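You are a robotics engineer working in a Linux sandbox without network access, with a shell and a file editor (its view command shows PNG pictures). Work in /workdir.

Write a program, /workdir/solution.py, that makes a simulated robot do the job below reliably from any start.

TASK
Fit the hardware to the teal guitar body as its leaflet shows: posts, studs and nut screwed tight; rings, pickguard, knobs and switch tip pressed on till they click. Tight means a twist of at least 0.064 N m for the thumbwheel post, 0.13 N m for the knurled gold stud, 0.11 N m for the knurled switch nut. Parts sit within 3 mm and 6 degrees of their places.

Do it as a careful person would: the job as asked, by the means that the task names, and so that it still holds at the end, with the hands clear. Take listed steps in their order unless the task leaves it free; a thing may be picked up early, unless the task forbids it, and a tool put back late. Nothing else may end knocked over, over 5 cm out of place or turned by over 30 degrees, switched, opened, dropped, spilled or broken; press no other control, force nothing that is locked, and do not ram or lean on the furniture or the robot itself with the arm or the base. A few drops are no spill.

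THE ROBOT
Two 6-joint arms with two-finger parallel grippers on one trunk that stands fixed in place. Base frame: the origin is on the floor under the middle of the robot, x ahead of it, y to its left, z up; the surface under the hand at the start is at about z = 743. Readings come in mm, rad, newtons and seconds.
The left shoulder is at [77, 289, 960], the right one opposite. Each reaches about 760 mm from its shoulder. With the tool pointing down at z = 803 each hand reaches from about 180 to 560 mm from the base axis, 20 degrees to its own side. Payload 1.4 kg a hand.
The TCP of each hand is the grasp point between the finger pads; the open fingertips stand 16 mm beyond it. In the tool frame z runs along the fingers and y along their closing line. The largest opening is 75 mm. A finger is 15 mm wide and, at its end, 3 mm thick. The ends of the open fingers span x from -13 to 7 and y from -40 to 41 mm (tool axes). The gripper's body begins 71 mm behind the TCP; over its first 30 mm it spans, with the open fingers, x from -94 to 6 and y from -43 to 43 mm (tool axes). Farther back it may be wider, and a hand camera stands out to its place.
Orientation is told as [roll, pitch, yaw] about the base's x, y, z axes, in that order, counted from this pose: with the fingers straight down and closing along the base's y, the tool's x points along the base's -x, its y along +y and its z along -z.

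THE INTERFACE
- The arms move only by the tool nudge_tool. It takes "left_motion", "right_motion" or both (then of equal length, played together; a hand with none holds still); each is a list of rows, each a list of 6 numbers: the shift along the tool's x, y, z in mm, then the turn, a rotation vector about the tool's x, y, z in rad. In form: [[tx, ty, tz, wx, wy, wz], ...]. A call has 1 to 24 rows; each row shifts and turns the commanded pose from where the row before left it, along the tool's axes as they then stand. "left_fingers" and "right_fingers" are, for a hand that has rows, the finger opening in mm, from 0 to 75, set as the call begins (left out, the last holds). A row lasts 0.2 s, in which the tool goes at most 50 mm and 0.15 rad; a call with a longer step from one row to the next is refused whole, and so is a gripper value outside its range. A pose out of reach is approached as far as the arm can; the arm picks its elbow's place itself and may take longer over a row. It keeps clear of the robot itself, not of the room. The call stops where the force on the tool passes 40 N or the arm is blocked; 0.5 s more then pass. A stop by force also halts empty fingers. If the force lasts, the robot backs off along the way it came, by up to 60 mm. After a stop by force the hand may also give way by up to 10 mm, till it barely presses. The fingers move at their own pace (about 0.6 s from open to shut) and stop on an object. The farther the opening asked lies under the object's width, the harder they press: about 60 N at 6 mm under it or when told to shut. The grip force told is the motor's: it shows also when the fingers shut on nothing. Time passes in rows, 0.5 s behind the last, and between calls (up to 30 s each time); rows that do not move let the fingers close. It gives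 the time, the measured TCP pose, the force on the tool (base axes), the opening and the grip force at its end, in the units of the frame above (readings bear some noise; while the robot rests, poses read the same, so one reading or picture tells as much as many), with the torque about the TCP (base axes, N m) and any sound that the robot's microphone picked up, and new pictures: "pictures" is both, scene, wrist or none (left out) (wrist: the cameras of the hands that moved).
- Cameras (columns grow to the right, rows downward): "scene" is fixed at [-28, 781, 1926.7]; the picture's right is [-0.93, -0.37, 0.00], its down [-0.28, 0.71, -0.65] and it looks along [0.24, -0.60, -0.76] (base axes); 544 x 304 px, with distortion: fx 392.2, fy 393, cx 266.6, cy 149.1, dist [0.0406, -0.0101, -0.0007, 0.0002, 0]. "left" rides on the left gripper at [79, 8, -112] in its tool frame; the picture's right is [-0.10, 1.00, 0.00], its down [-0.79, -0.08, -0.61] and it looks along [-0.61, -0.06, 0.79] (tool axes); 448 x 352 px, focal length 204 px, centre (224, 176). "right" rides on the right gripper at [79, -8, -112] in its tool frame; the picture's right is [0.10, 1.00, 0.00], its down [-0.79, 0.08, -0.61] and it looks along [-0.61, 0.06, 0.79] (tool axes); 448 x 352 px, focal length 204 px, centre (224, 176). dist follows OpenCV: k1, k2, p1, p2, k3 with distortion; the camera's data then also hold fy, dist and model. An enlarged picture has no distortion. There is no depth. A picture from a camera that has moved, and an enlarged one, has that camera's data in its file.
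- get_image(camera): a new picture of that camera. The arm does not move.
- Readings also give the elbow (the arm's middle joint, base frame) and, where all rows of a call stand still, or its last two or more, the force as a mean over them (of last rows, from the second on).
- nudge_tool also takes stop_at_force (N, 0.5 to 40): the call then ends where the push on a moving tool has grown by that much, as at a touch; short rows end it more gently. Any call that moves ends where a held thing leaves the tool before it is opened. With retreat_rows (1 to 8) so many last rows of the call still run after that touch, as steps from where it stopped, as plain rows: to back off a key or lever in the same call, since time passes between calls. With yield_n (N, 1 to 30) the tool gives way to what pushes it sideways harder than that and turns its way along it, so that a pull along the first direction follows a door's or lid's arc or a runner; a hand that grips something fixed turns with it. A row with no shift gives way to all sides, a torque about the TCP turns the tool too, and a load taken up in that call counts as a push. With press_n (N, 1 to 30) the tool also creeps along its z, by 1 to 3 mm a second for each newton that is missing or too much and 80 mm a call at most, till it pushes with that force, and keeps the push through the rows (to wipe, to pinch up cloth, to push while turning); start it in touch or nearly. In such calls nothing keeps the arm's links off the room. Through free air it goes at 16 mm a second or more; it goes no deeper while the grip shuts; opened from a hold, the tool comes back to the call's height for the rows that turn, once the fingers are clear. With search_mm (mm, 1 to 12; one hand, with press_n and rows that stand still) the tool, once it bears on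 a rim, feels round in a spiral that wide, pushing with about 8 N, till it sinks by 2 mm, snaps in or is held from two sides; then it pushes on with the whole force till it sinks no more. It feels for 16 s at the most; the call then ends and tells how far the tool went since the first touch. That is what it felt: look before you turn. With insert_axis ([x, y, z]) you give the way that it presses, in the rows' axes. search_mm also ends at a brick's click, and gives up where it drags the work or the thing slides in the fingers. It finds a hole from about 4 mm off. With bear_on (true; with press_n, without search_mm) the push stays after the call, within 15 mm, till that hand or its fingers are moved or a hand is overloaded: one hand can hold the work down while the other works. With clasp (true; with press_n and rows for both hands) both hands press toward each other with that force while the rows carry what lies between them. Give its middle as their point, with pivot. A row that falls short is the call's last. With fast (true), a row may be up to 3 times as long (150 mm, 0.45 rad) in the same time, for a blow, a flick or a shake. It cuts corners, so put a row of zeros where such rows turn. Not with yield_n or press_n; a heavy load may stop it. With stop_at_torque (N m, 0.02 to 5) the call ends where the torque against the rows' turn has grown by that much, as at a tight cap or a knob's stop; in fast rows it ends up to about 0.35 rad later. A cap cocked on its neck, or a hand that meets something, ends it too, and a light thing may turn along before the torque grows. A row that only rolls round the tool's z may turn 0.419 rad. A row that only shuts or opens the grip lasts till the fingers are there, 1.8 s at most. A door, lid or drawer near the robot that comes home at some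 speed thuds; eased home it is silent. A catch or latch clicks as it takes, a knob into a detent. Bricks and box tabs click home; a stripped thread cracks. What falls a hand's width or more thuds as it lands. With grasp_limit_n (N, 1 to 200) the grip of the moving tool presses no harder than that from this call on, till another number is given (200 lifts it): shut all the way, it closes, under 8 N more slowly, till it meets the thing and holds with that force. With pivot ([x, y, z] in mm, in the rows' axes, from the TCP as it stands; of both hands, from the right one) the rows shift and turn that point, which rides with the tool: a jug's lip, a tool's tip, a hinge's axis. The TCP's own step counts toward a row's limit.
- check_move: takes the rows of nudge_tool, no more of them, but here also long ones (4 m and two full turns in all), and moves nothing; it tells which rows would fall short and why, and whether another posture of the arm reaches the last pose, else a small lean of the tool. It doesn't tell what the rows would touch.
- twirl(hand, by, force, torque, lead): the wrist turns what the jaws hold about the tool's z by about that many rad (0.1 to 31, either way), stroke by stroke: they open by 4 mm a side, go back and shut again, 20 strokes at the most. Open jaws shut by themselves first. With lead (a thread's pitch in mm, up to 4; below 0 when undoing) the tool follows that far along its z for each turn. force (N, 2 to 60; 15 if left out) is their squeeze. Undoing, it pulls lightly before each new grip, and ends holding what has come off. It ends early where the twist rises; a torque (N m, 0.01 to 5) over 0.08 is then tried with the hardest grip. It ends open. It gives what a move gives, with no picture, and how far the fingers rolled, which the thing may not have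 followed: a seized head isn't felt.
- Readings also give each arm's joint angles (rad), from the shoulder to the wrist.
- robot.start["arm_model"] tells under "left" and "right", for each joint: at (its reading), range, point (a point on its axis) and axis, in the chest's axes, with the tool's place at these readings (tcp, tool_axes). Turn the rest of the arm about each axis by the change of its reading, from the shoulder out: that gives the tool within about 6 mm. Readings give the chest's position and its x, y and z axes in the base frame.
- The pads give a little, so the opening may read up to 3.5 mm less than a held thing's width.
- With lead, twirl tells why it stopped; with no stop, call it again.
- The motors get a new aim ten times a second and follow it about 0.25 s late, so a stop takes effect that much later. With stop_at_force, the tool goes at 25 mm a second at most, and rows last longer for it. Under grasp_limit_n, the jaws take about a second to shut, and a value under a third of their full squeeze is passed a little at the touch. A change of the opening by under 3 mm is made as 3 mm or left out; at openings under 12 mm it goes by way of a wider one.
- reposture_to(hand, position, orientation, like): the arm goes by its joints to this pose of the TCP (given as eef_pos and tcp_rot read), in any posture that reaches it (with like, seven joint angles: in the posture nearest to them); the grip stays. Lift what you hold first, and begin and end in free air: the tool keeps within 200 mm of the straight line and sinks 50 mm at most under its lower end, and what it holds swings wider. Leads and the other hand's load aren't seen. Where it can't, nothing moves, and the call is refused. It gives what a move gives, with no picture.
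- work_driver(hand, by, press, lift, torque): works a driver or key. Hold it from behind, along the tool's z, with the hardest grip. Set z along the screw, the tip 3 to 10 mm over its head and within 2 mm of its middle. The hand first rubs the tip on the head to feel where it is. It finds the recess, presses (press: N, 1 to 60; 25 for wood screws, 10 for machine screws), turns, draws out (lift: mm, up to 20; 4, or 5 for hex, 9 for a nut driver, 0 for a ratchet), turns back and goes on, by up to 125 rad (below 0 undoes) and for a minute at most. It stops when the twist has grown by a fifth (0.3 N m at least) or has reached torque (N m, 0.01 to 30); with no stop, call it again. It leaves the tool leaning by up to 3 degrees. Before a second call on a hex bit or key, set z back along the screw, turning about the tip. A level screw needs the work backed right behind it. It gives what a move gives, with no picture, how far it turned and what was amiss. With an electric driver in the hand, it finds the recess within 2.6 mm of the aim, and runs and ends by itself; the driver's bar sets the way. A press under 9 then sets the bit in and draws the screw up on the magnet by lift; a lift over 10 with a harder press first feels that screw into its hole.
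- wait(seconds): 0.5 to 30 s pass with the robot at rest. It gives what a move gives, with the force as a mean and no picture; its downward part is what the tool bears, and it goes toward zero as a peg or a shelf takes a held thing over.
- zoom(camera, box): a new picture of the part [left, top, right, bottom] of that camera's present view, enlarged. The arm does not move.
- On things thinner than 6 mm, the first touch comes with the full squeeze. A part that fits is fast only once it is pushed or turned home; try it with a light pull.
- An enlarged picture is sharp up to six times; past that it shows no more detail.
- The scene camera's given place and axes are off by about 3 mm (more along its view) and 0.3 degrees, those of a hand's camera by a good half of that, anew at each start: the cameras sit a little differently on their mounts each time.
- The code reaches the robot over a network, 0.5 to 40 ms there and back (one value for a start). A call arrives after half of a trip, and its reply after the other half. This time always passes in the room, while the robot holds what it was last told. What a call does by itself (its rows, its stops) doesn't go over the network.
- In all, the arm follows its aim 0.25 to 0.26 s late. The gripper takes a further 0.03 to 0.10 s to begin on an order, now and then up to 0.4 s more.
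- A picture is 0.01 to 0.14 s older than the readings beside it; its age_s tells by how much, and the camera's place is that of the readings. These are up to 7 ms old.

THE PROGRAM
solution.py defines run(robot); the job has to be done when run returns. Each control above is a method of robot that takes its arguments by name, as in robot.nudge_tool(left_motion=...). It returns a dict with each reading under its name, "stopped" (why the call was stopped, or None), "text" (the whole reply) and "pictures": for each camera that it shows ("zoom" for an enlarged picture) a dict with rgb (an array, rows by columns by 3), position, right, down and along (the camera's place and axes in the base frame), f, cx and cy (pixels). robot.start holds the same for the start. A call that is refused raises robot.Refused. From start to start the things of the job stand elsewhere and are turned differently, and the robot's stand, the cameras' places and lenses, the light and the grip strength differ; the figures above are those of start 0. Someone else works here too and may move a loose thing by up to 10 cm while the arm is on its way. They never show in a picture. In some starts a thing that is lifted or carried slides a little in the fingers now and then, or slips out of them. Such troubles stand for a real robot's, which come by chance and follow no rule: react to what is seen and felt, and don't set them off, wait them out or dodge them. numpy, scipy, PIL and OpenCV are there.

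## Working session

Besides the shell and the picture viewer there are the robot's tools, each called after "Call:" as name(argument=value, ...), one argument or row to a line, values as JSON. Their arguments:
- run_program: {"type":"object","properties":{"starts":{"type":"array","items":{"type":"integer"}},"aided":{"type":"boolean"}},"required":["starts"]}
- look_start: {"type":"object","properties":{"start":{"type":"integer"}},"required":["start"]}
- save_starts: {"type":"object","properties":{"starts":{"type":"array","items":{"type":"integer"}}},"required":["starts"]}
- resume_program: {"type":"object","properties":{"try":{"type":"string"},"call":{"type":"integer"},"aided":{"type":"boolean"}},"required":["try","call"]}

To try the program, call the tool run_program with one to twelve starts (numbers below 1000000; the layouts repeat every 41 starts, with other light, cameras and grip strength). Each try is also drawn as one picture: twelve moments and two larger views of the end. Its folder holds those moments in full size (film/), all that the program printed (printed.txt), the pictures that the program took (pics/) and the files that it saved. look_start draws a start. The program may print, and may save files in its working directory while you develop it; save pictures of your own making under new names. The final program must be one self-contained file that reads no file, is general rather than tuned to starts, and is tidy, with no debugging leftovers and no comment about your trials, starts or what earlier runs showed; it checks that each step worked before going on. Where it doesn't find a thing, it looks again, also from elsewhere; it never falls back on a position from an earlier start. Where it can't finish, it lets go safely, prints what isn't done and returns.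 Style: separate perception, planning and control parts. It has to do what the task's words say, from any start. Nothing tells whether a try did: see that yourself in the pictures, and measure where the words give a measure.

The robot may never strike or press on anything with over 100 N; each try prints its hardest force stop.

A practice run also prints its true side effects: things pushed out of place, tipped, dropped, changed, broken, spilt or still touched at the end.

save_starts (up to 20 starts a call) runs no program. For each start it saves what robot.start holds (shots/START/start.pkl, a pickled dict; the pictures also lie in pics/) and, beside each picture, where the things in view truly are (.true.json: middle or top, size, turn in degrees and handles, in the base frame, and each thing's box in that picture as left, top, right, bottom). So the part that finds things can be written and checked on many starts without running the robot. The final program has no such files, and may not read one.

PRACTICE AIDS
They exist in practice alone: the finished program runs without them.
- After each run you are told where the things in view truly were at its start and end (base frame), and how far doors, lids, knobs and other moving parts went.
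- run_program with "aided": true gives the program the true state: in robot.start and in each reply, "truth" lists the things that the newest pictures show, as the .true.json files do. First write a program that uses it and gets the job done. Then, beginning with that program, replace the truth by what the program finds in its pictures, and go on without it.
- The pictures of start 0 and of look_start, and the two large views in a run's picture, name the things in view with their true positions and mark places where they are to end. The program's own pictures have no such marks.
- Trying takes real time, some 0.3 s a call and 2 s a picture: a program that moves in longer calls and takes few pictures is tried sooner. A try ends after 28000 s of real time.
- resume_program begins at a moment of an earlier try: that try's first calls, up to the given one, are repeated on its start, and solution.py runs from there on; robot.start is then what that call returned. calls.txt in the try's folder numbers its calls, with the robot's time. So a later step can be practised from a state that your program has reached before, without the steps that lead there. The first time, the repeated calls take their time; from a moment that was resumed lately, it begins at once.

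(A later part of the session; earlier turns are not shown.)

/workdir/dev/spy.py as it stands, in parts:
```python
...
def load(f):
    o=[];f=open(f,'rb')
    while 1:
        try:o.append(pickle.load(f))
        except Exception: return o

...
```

View /workdir/v/end050_switch.png

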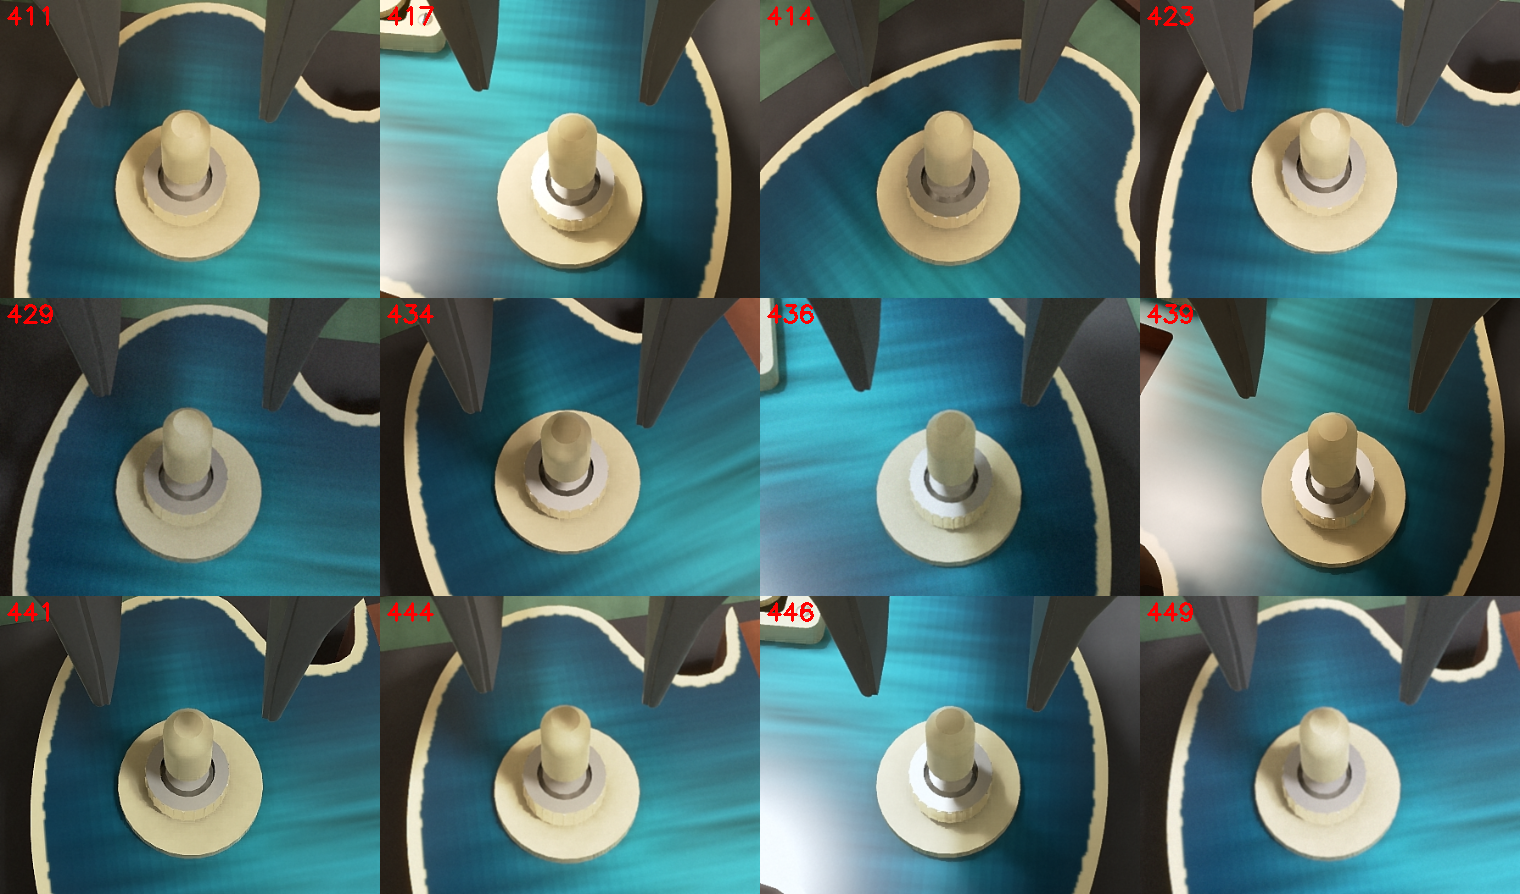

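View /workdir/v/end050_0.png

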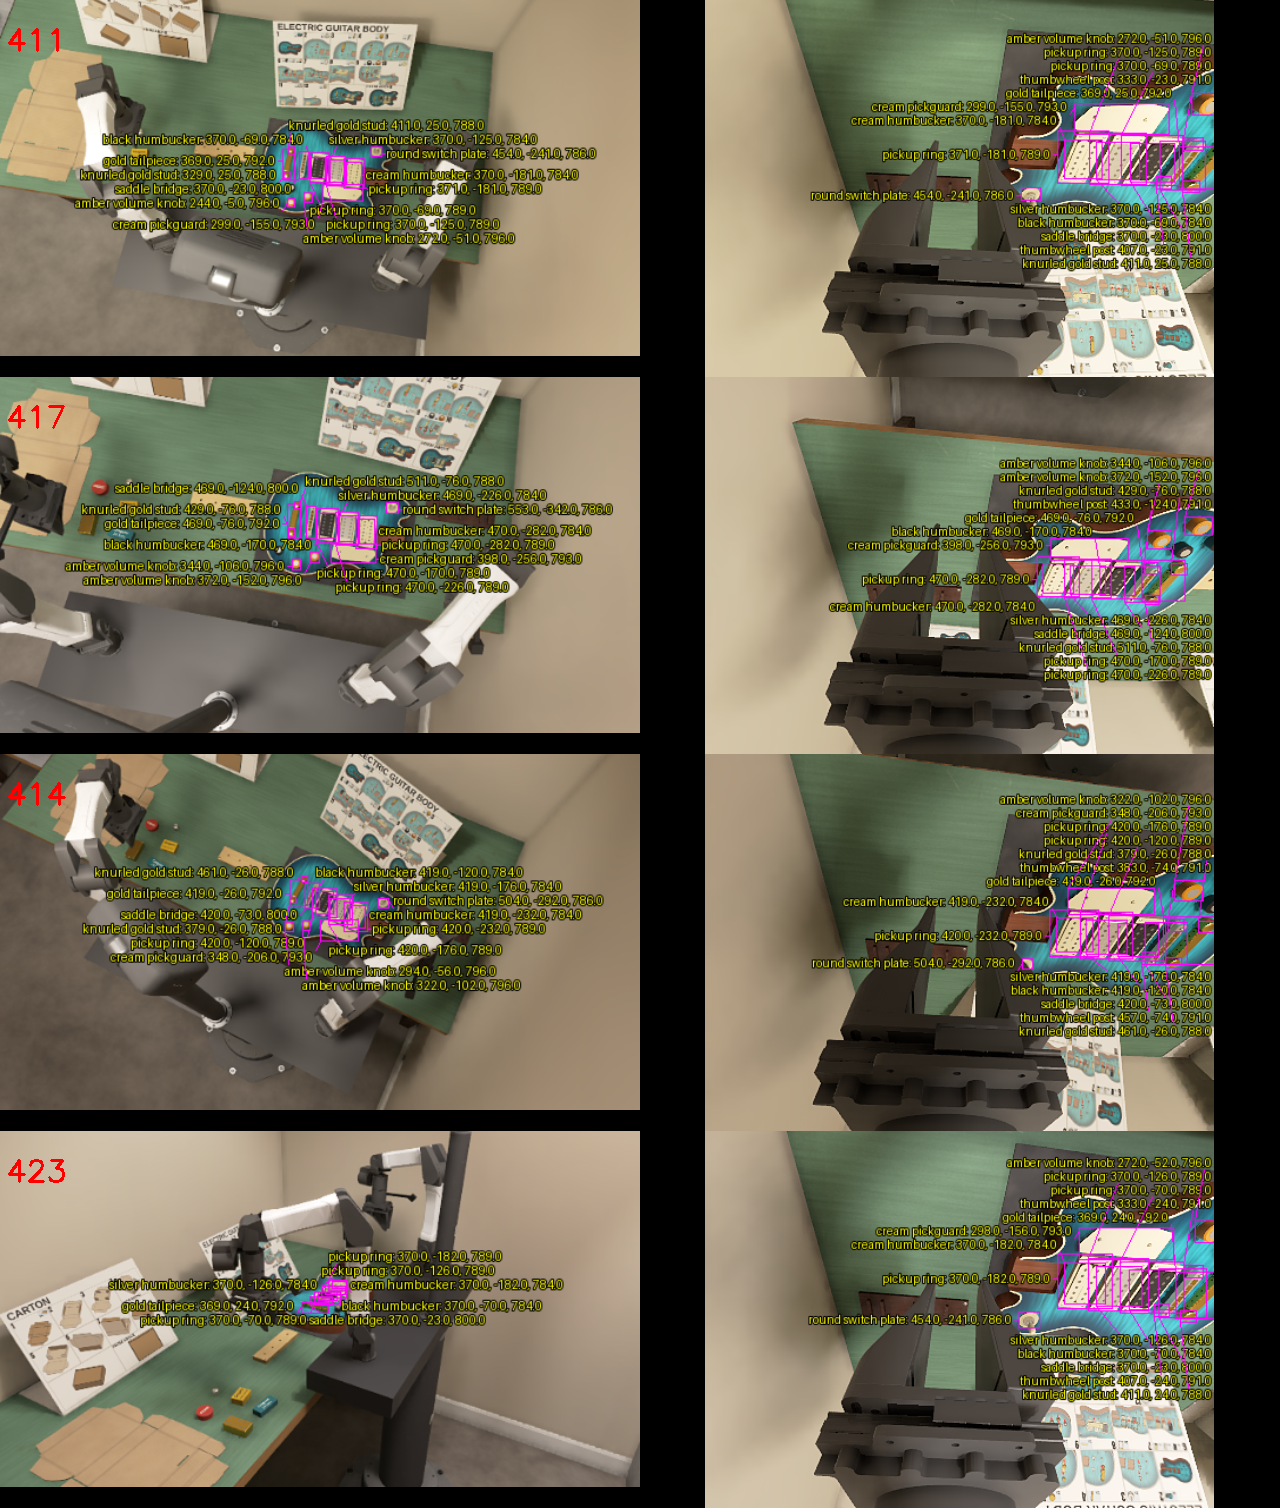

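```bash
cd /workdir && cat runs/050_start411/pics/999_zoom.json | head -c 700; echo; python - <<'EOF'
import cv2,glob,json,numpy as np
C={411:(370,-125),417:(470,-226),414:(420,-176),423:(370,-126),429:(420,-226),434:(370,-276),436:(370,-126),439:(470,-176),441:(420,-276),444:(470,-176),446:(420,-76),449:(470,-176)}
A=[]
def get(j,*names):
    for k,v in j.items():
        if any(n in k for n in names): return np.array(v,float)
for s,(cx,cy) in C.items():
    Q=np.array([(cx-80,cy+126,800),(cx-98,cy+174,800)],float)
    P=sorted(glob.glob(f'runs/050_start{s}/pics/*.png'),key=lambda f:-int(f.split('/')[-1].split('_')[0]))
    t=np.zeros((298,380,3),np.uint8)
    for f in P[:700]:
        j=json.load(open(f[:-3]+'json'));j=j.get('camera',j) if isinstance(j.get('camera'),dict) else j
        d=Q-get(j,'position');z=d@get(j,'along')
        u=np.c_[d@get(j,'right'),d@get(j,'down')]/z[:,None]*j['f']+[j['cx'],j['cy']]
        if (z>50).all() and (z<300).all() and (u>30).all() and (u<[418,322]).all() and (d@get(j,'down')/z<0.0).all():
            t=cv2.resize(cv2.imread(f)[::-1,::-1].copy(),(380,298));break
    cv2.putText(t,f"{s} #{f.split('/')[-1].split('_')[0]}",(6,24),0,.7,(0,0,255),2);A.append(t)
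cv2.imwrite('v/end050_knobs.png',np.vstack([np.hstack(A[i:i+4]) for i in (0,4,8)]))
EOF
```

```text
{"position": [379.8, 395.7, 883.7], "right": [-0.75, 0.6602, -0.0418], "down": [0.4785, 0.5851, 0.6547], "along": [0.4567, 0.4711, -0.7547], "f": 540.8, "cx": 228.4, "cy": 249.1, "age_s": 0.019}
```

View /workdir/v/end050_knobs.png

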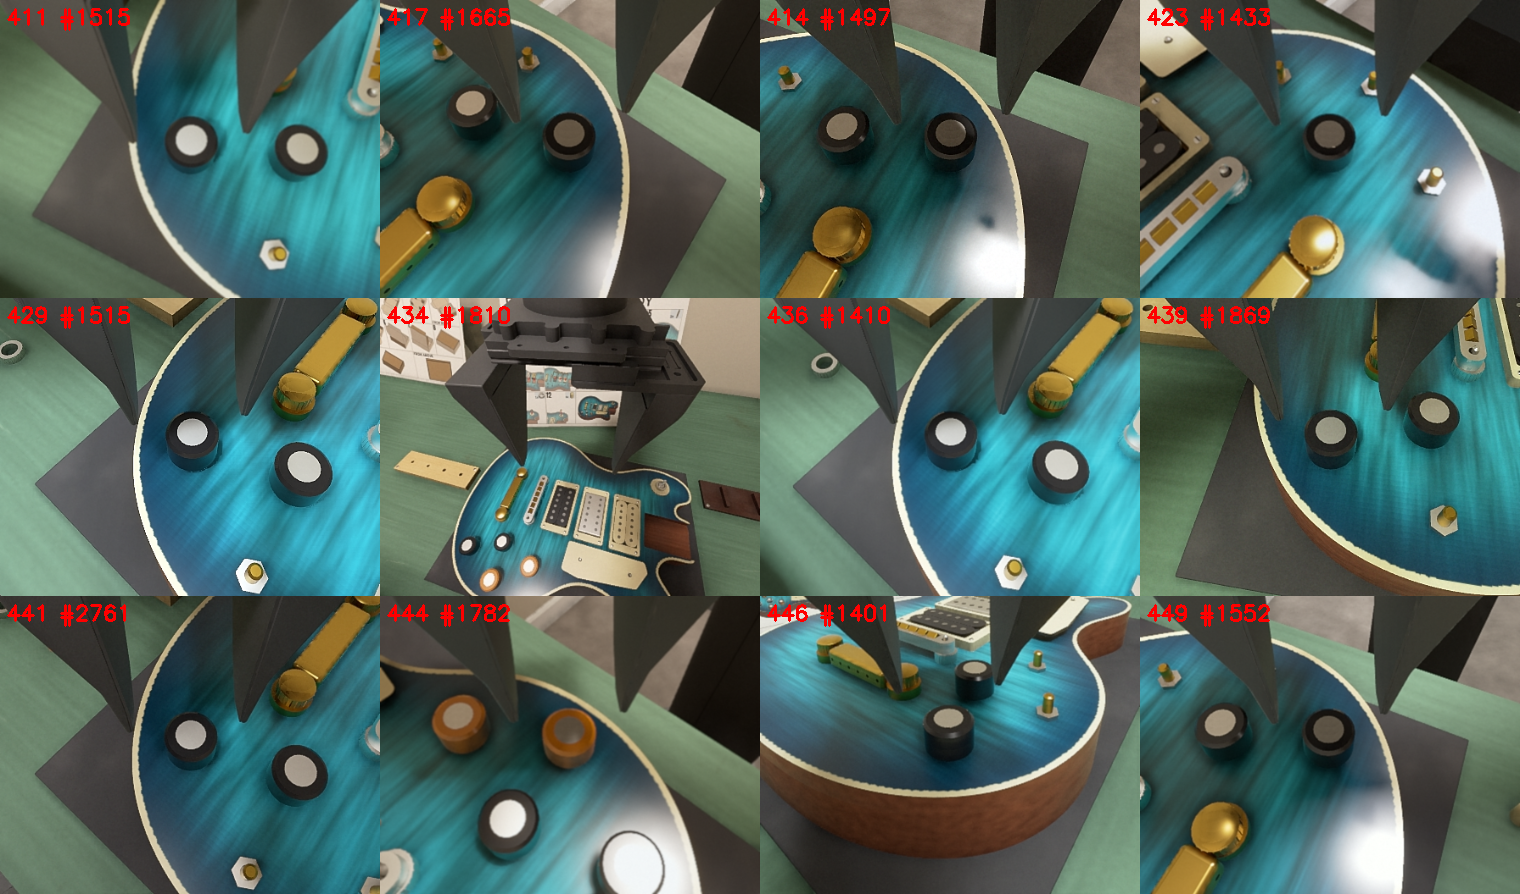

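```bash
cd /workdir && python - <<'EOF'
import cv2,glob,json,numpy as np
Q=np.array((370-98,-126+174,800.));A=[]
for f in sorted(glob.glob('runs/050_start423/pics/*.png'),key=lambda f:-int(f.split('/')[-1].split('_')[0])):
    j=json.load(open(f[:-3]+'json'));d=Q-j['position'];z=d@j['along']
    u=np.array([d@j['right'],d@j['down']])/z*j['f']+[j['cx'],j['cy']]
    if 50<z<400 and (u>0).all() and (u<[448,352]).all() and d@j['down']/z<0.05:
        t=cv2.imread(f)[::-1,::-1].copy();cv2.putText(t,f.split('/')[-1],(6,24),0,.7,(0,0,255),2);A.append(t)
        if len(A)==3: break
cv2.imwrite('v/end050_423.png',np.hstack(A))
EOF
cmp solution.py runs/050_start423/solution.py && echo same
```

```text
same
```

View /workdir/v/end050_423.png

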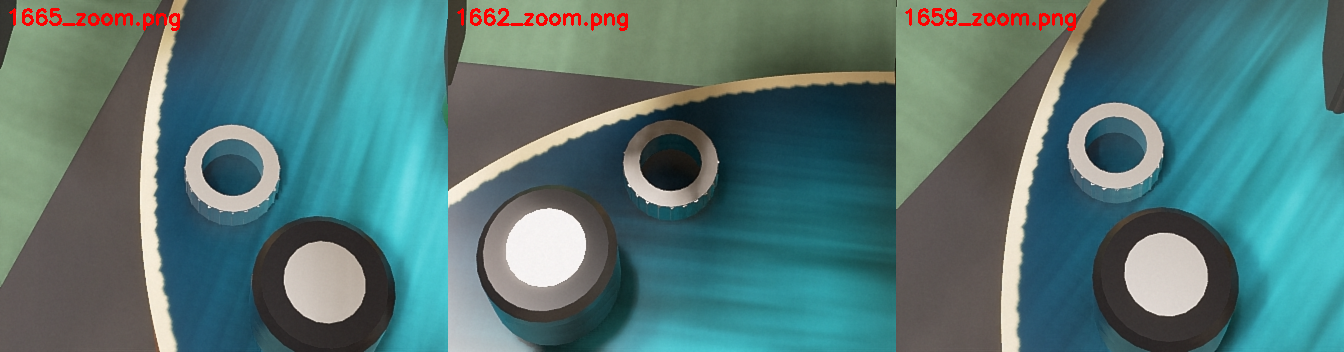

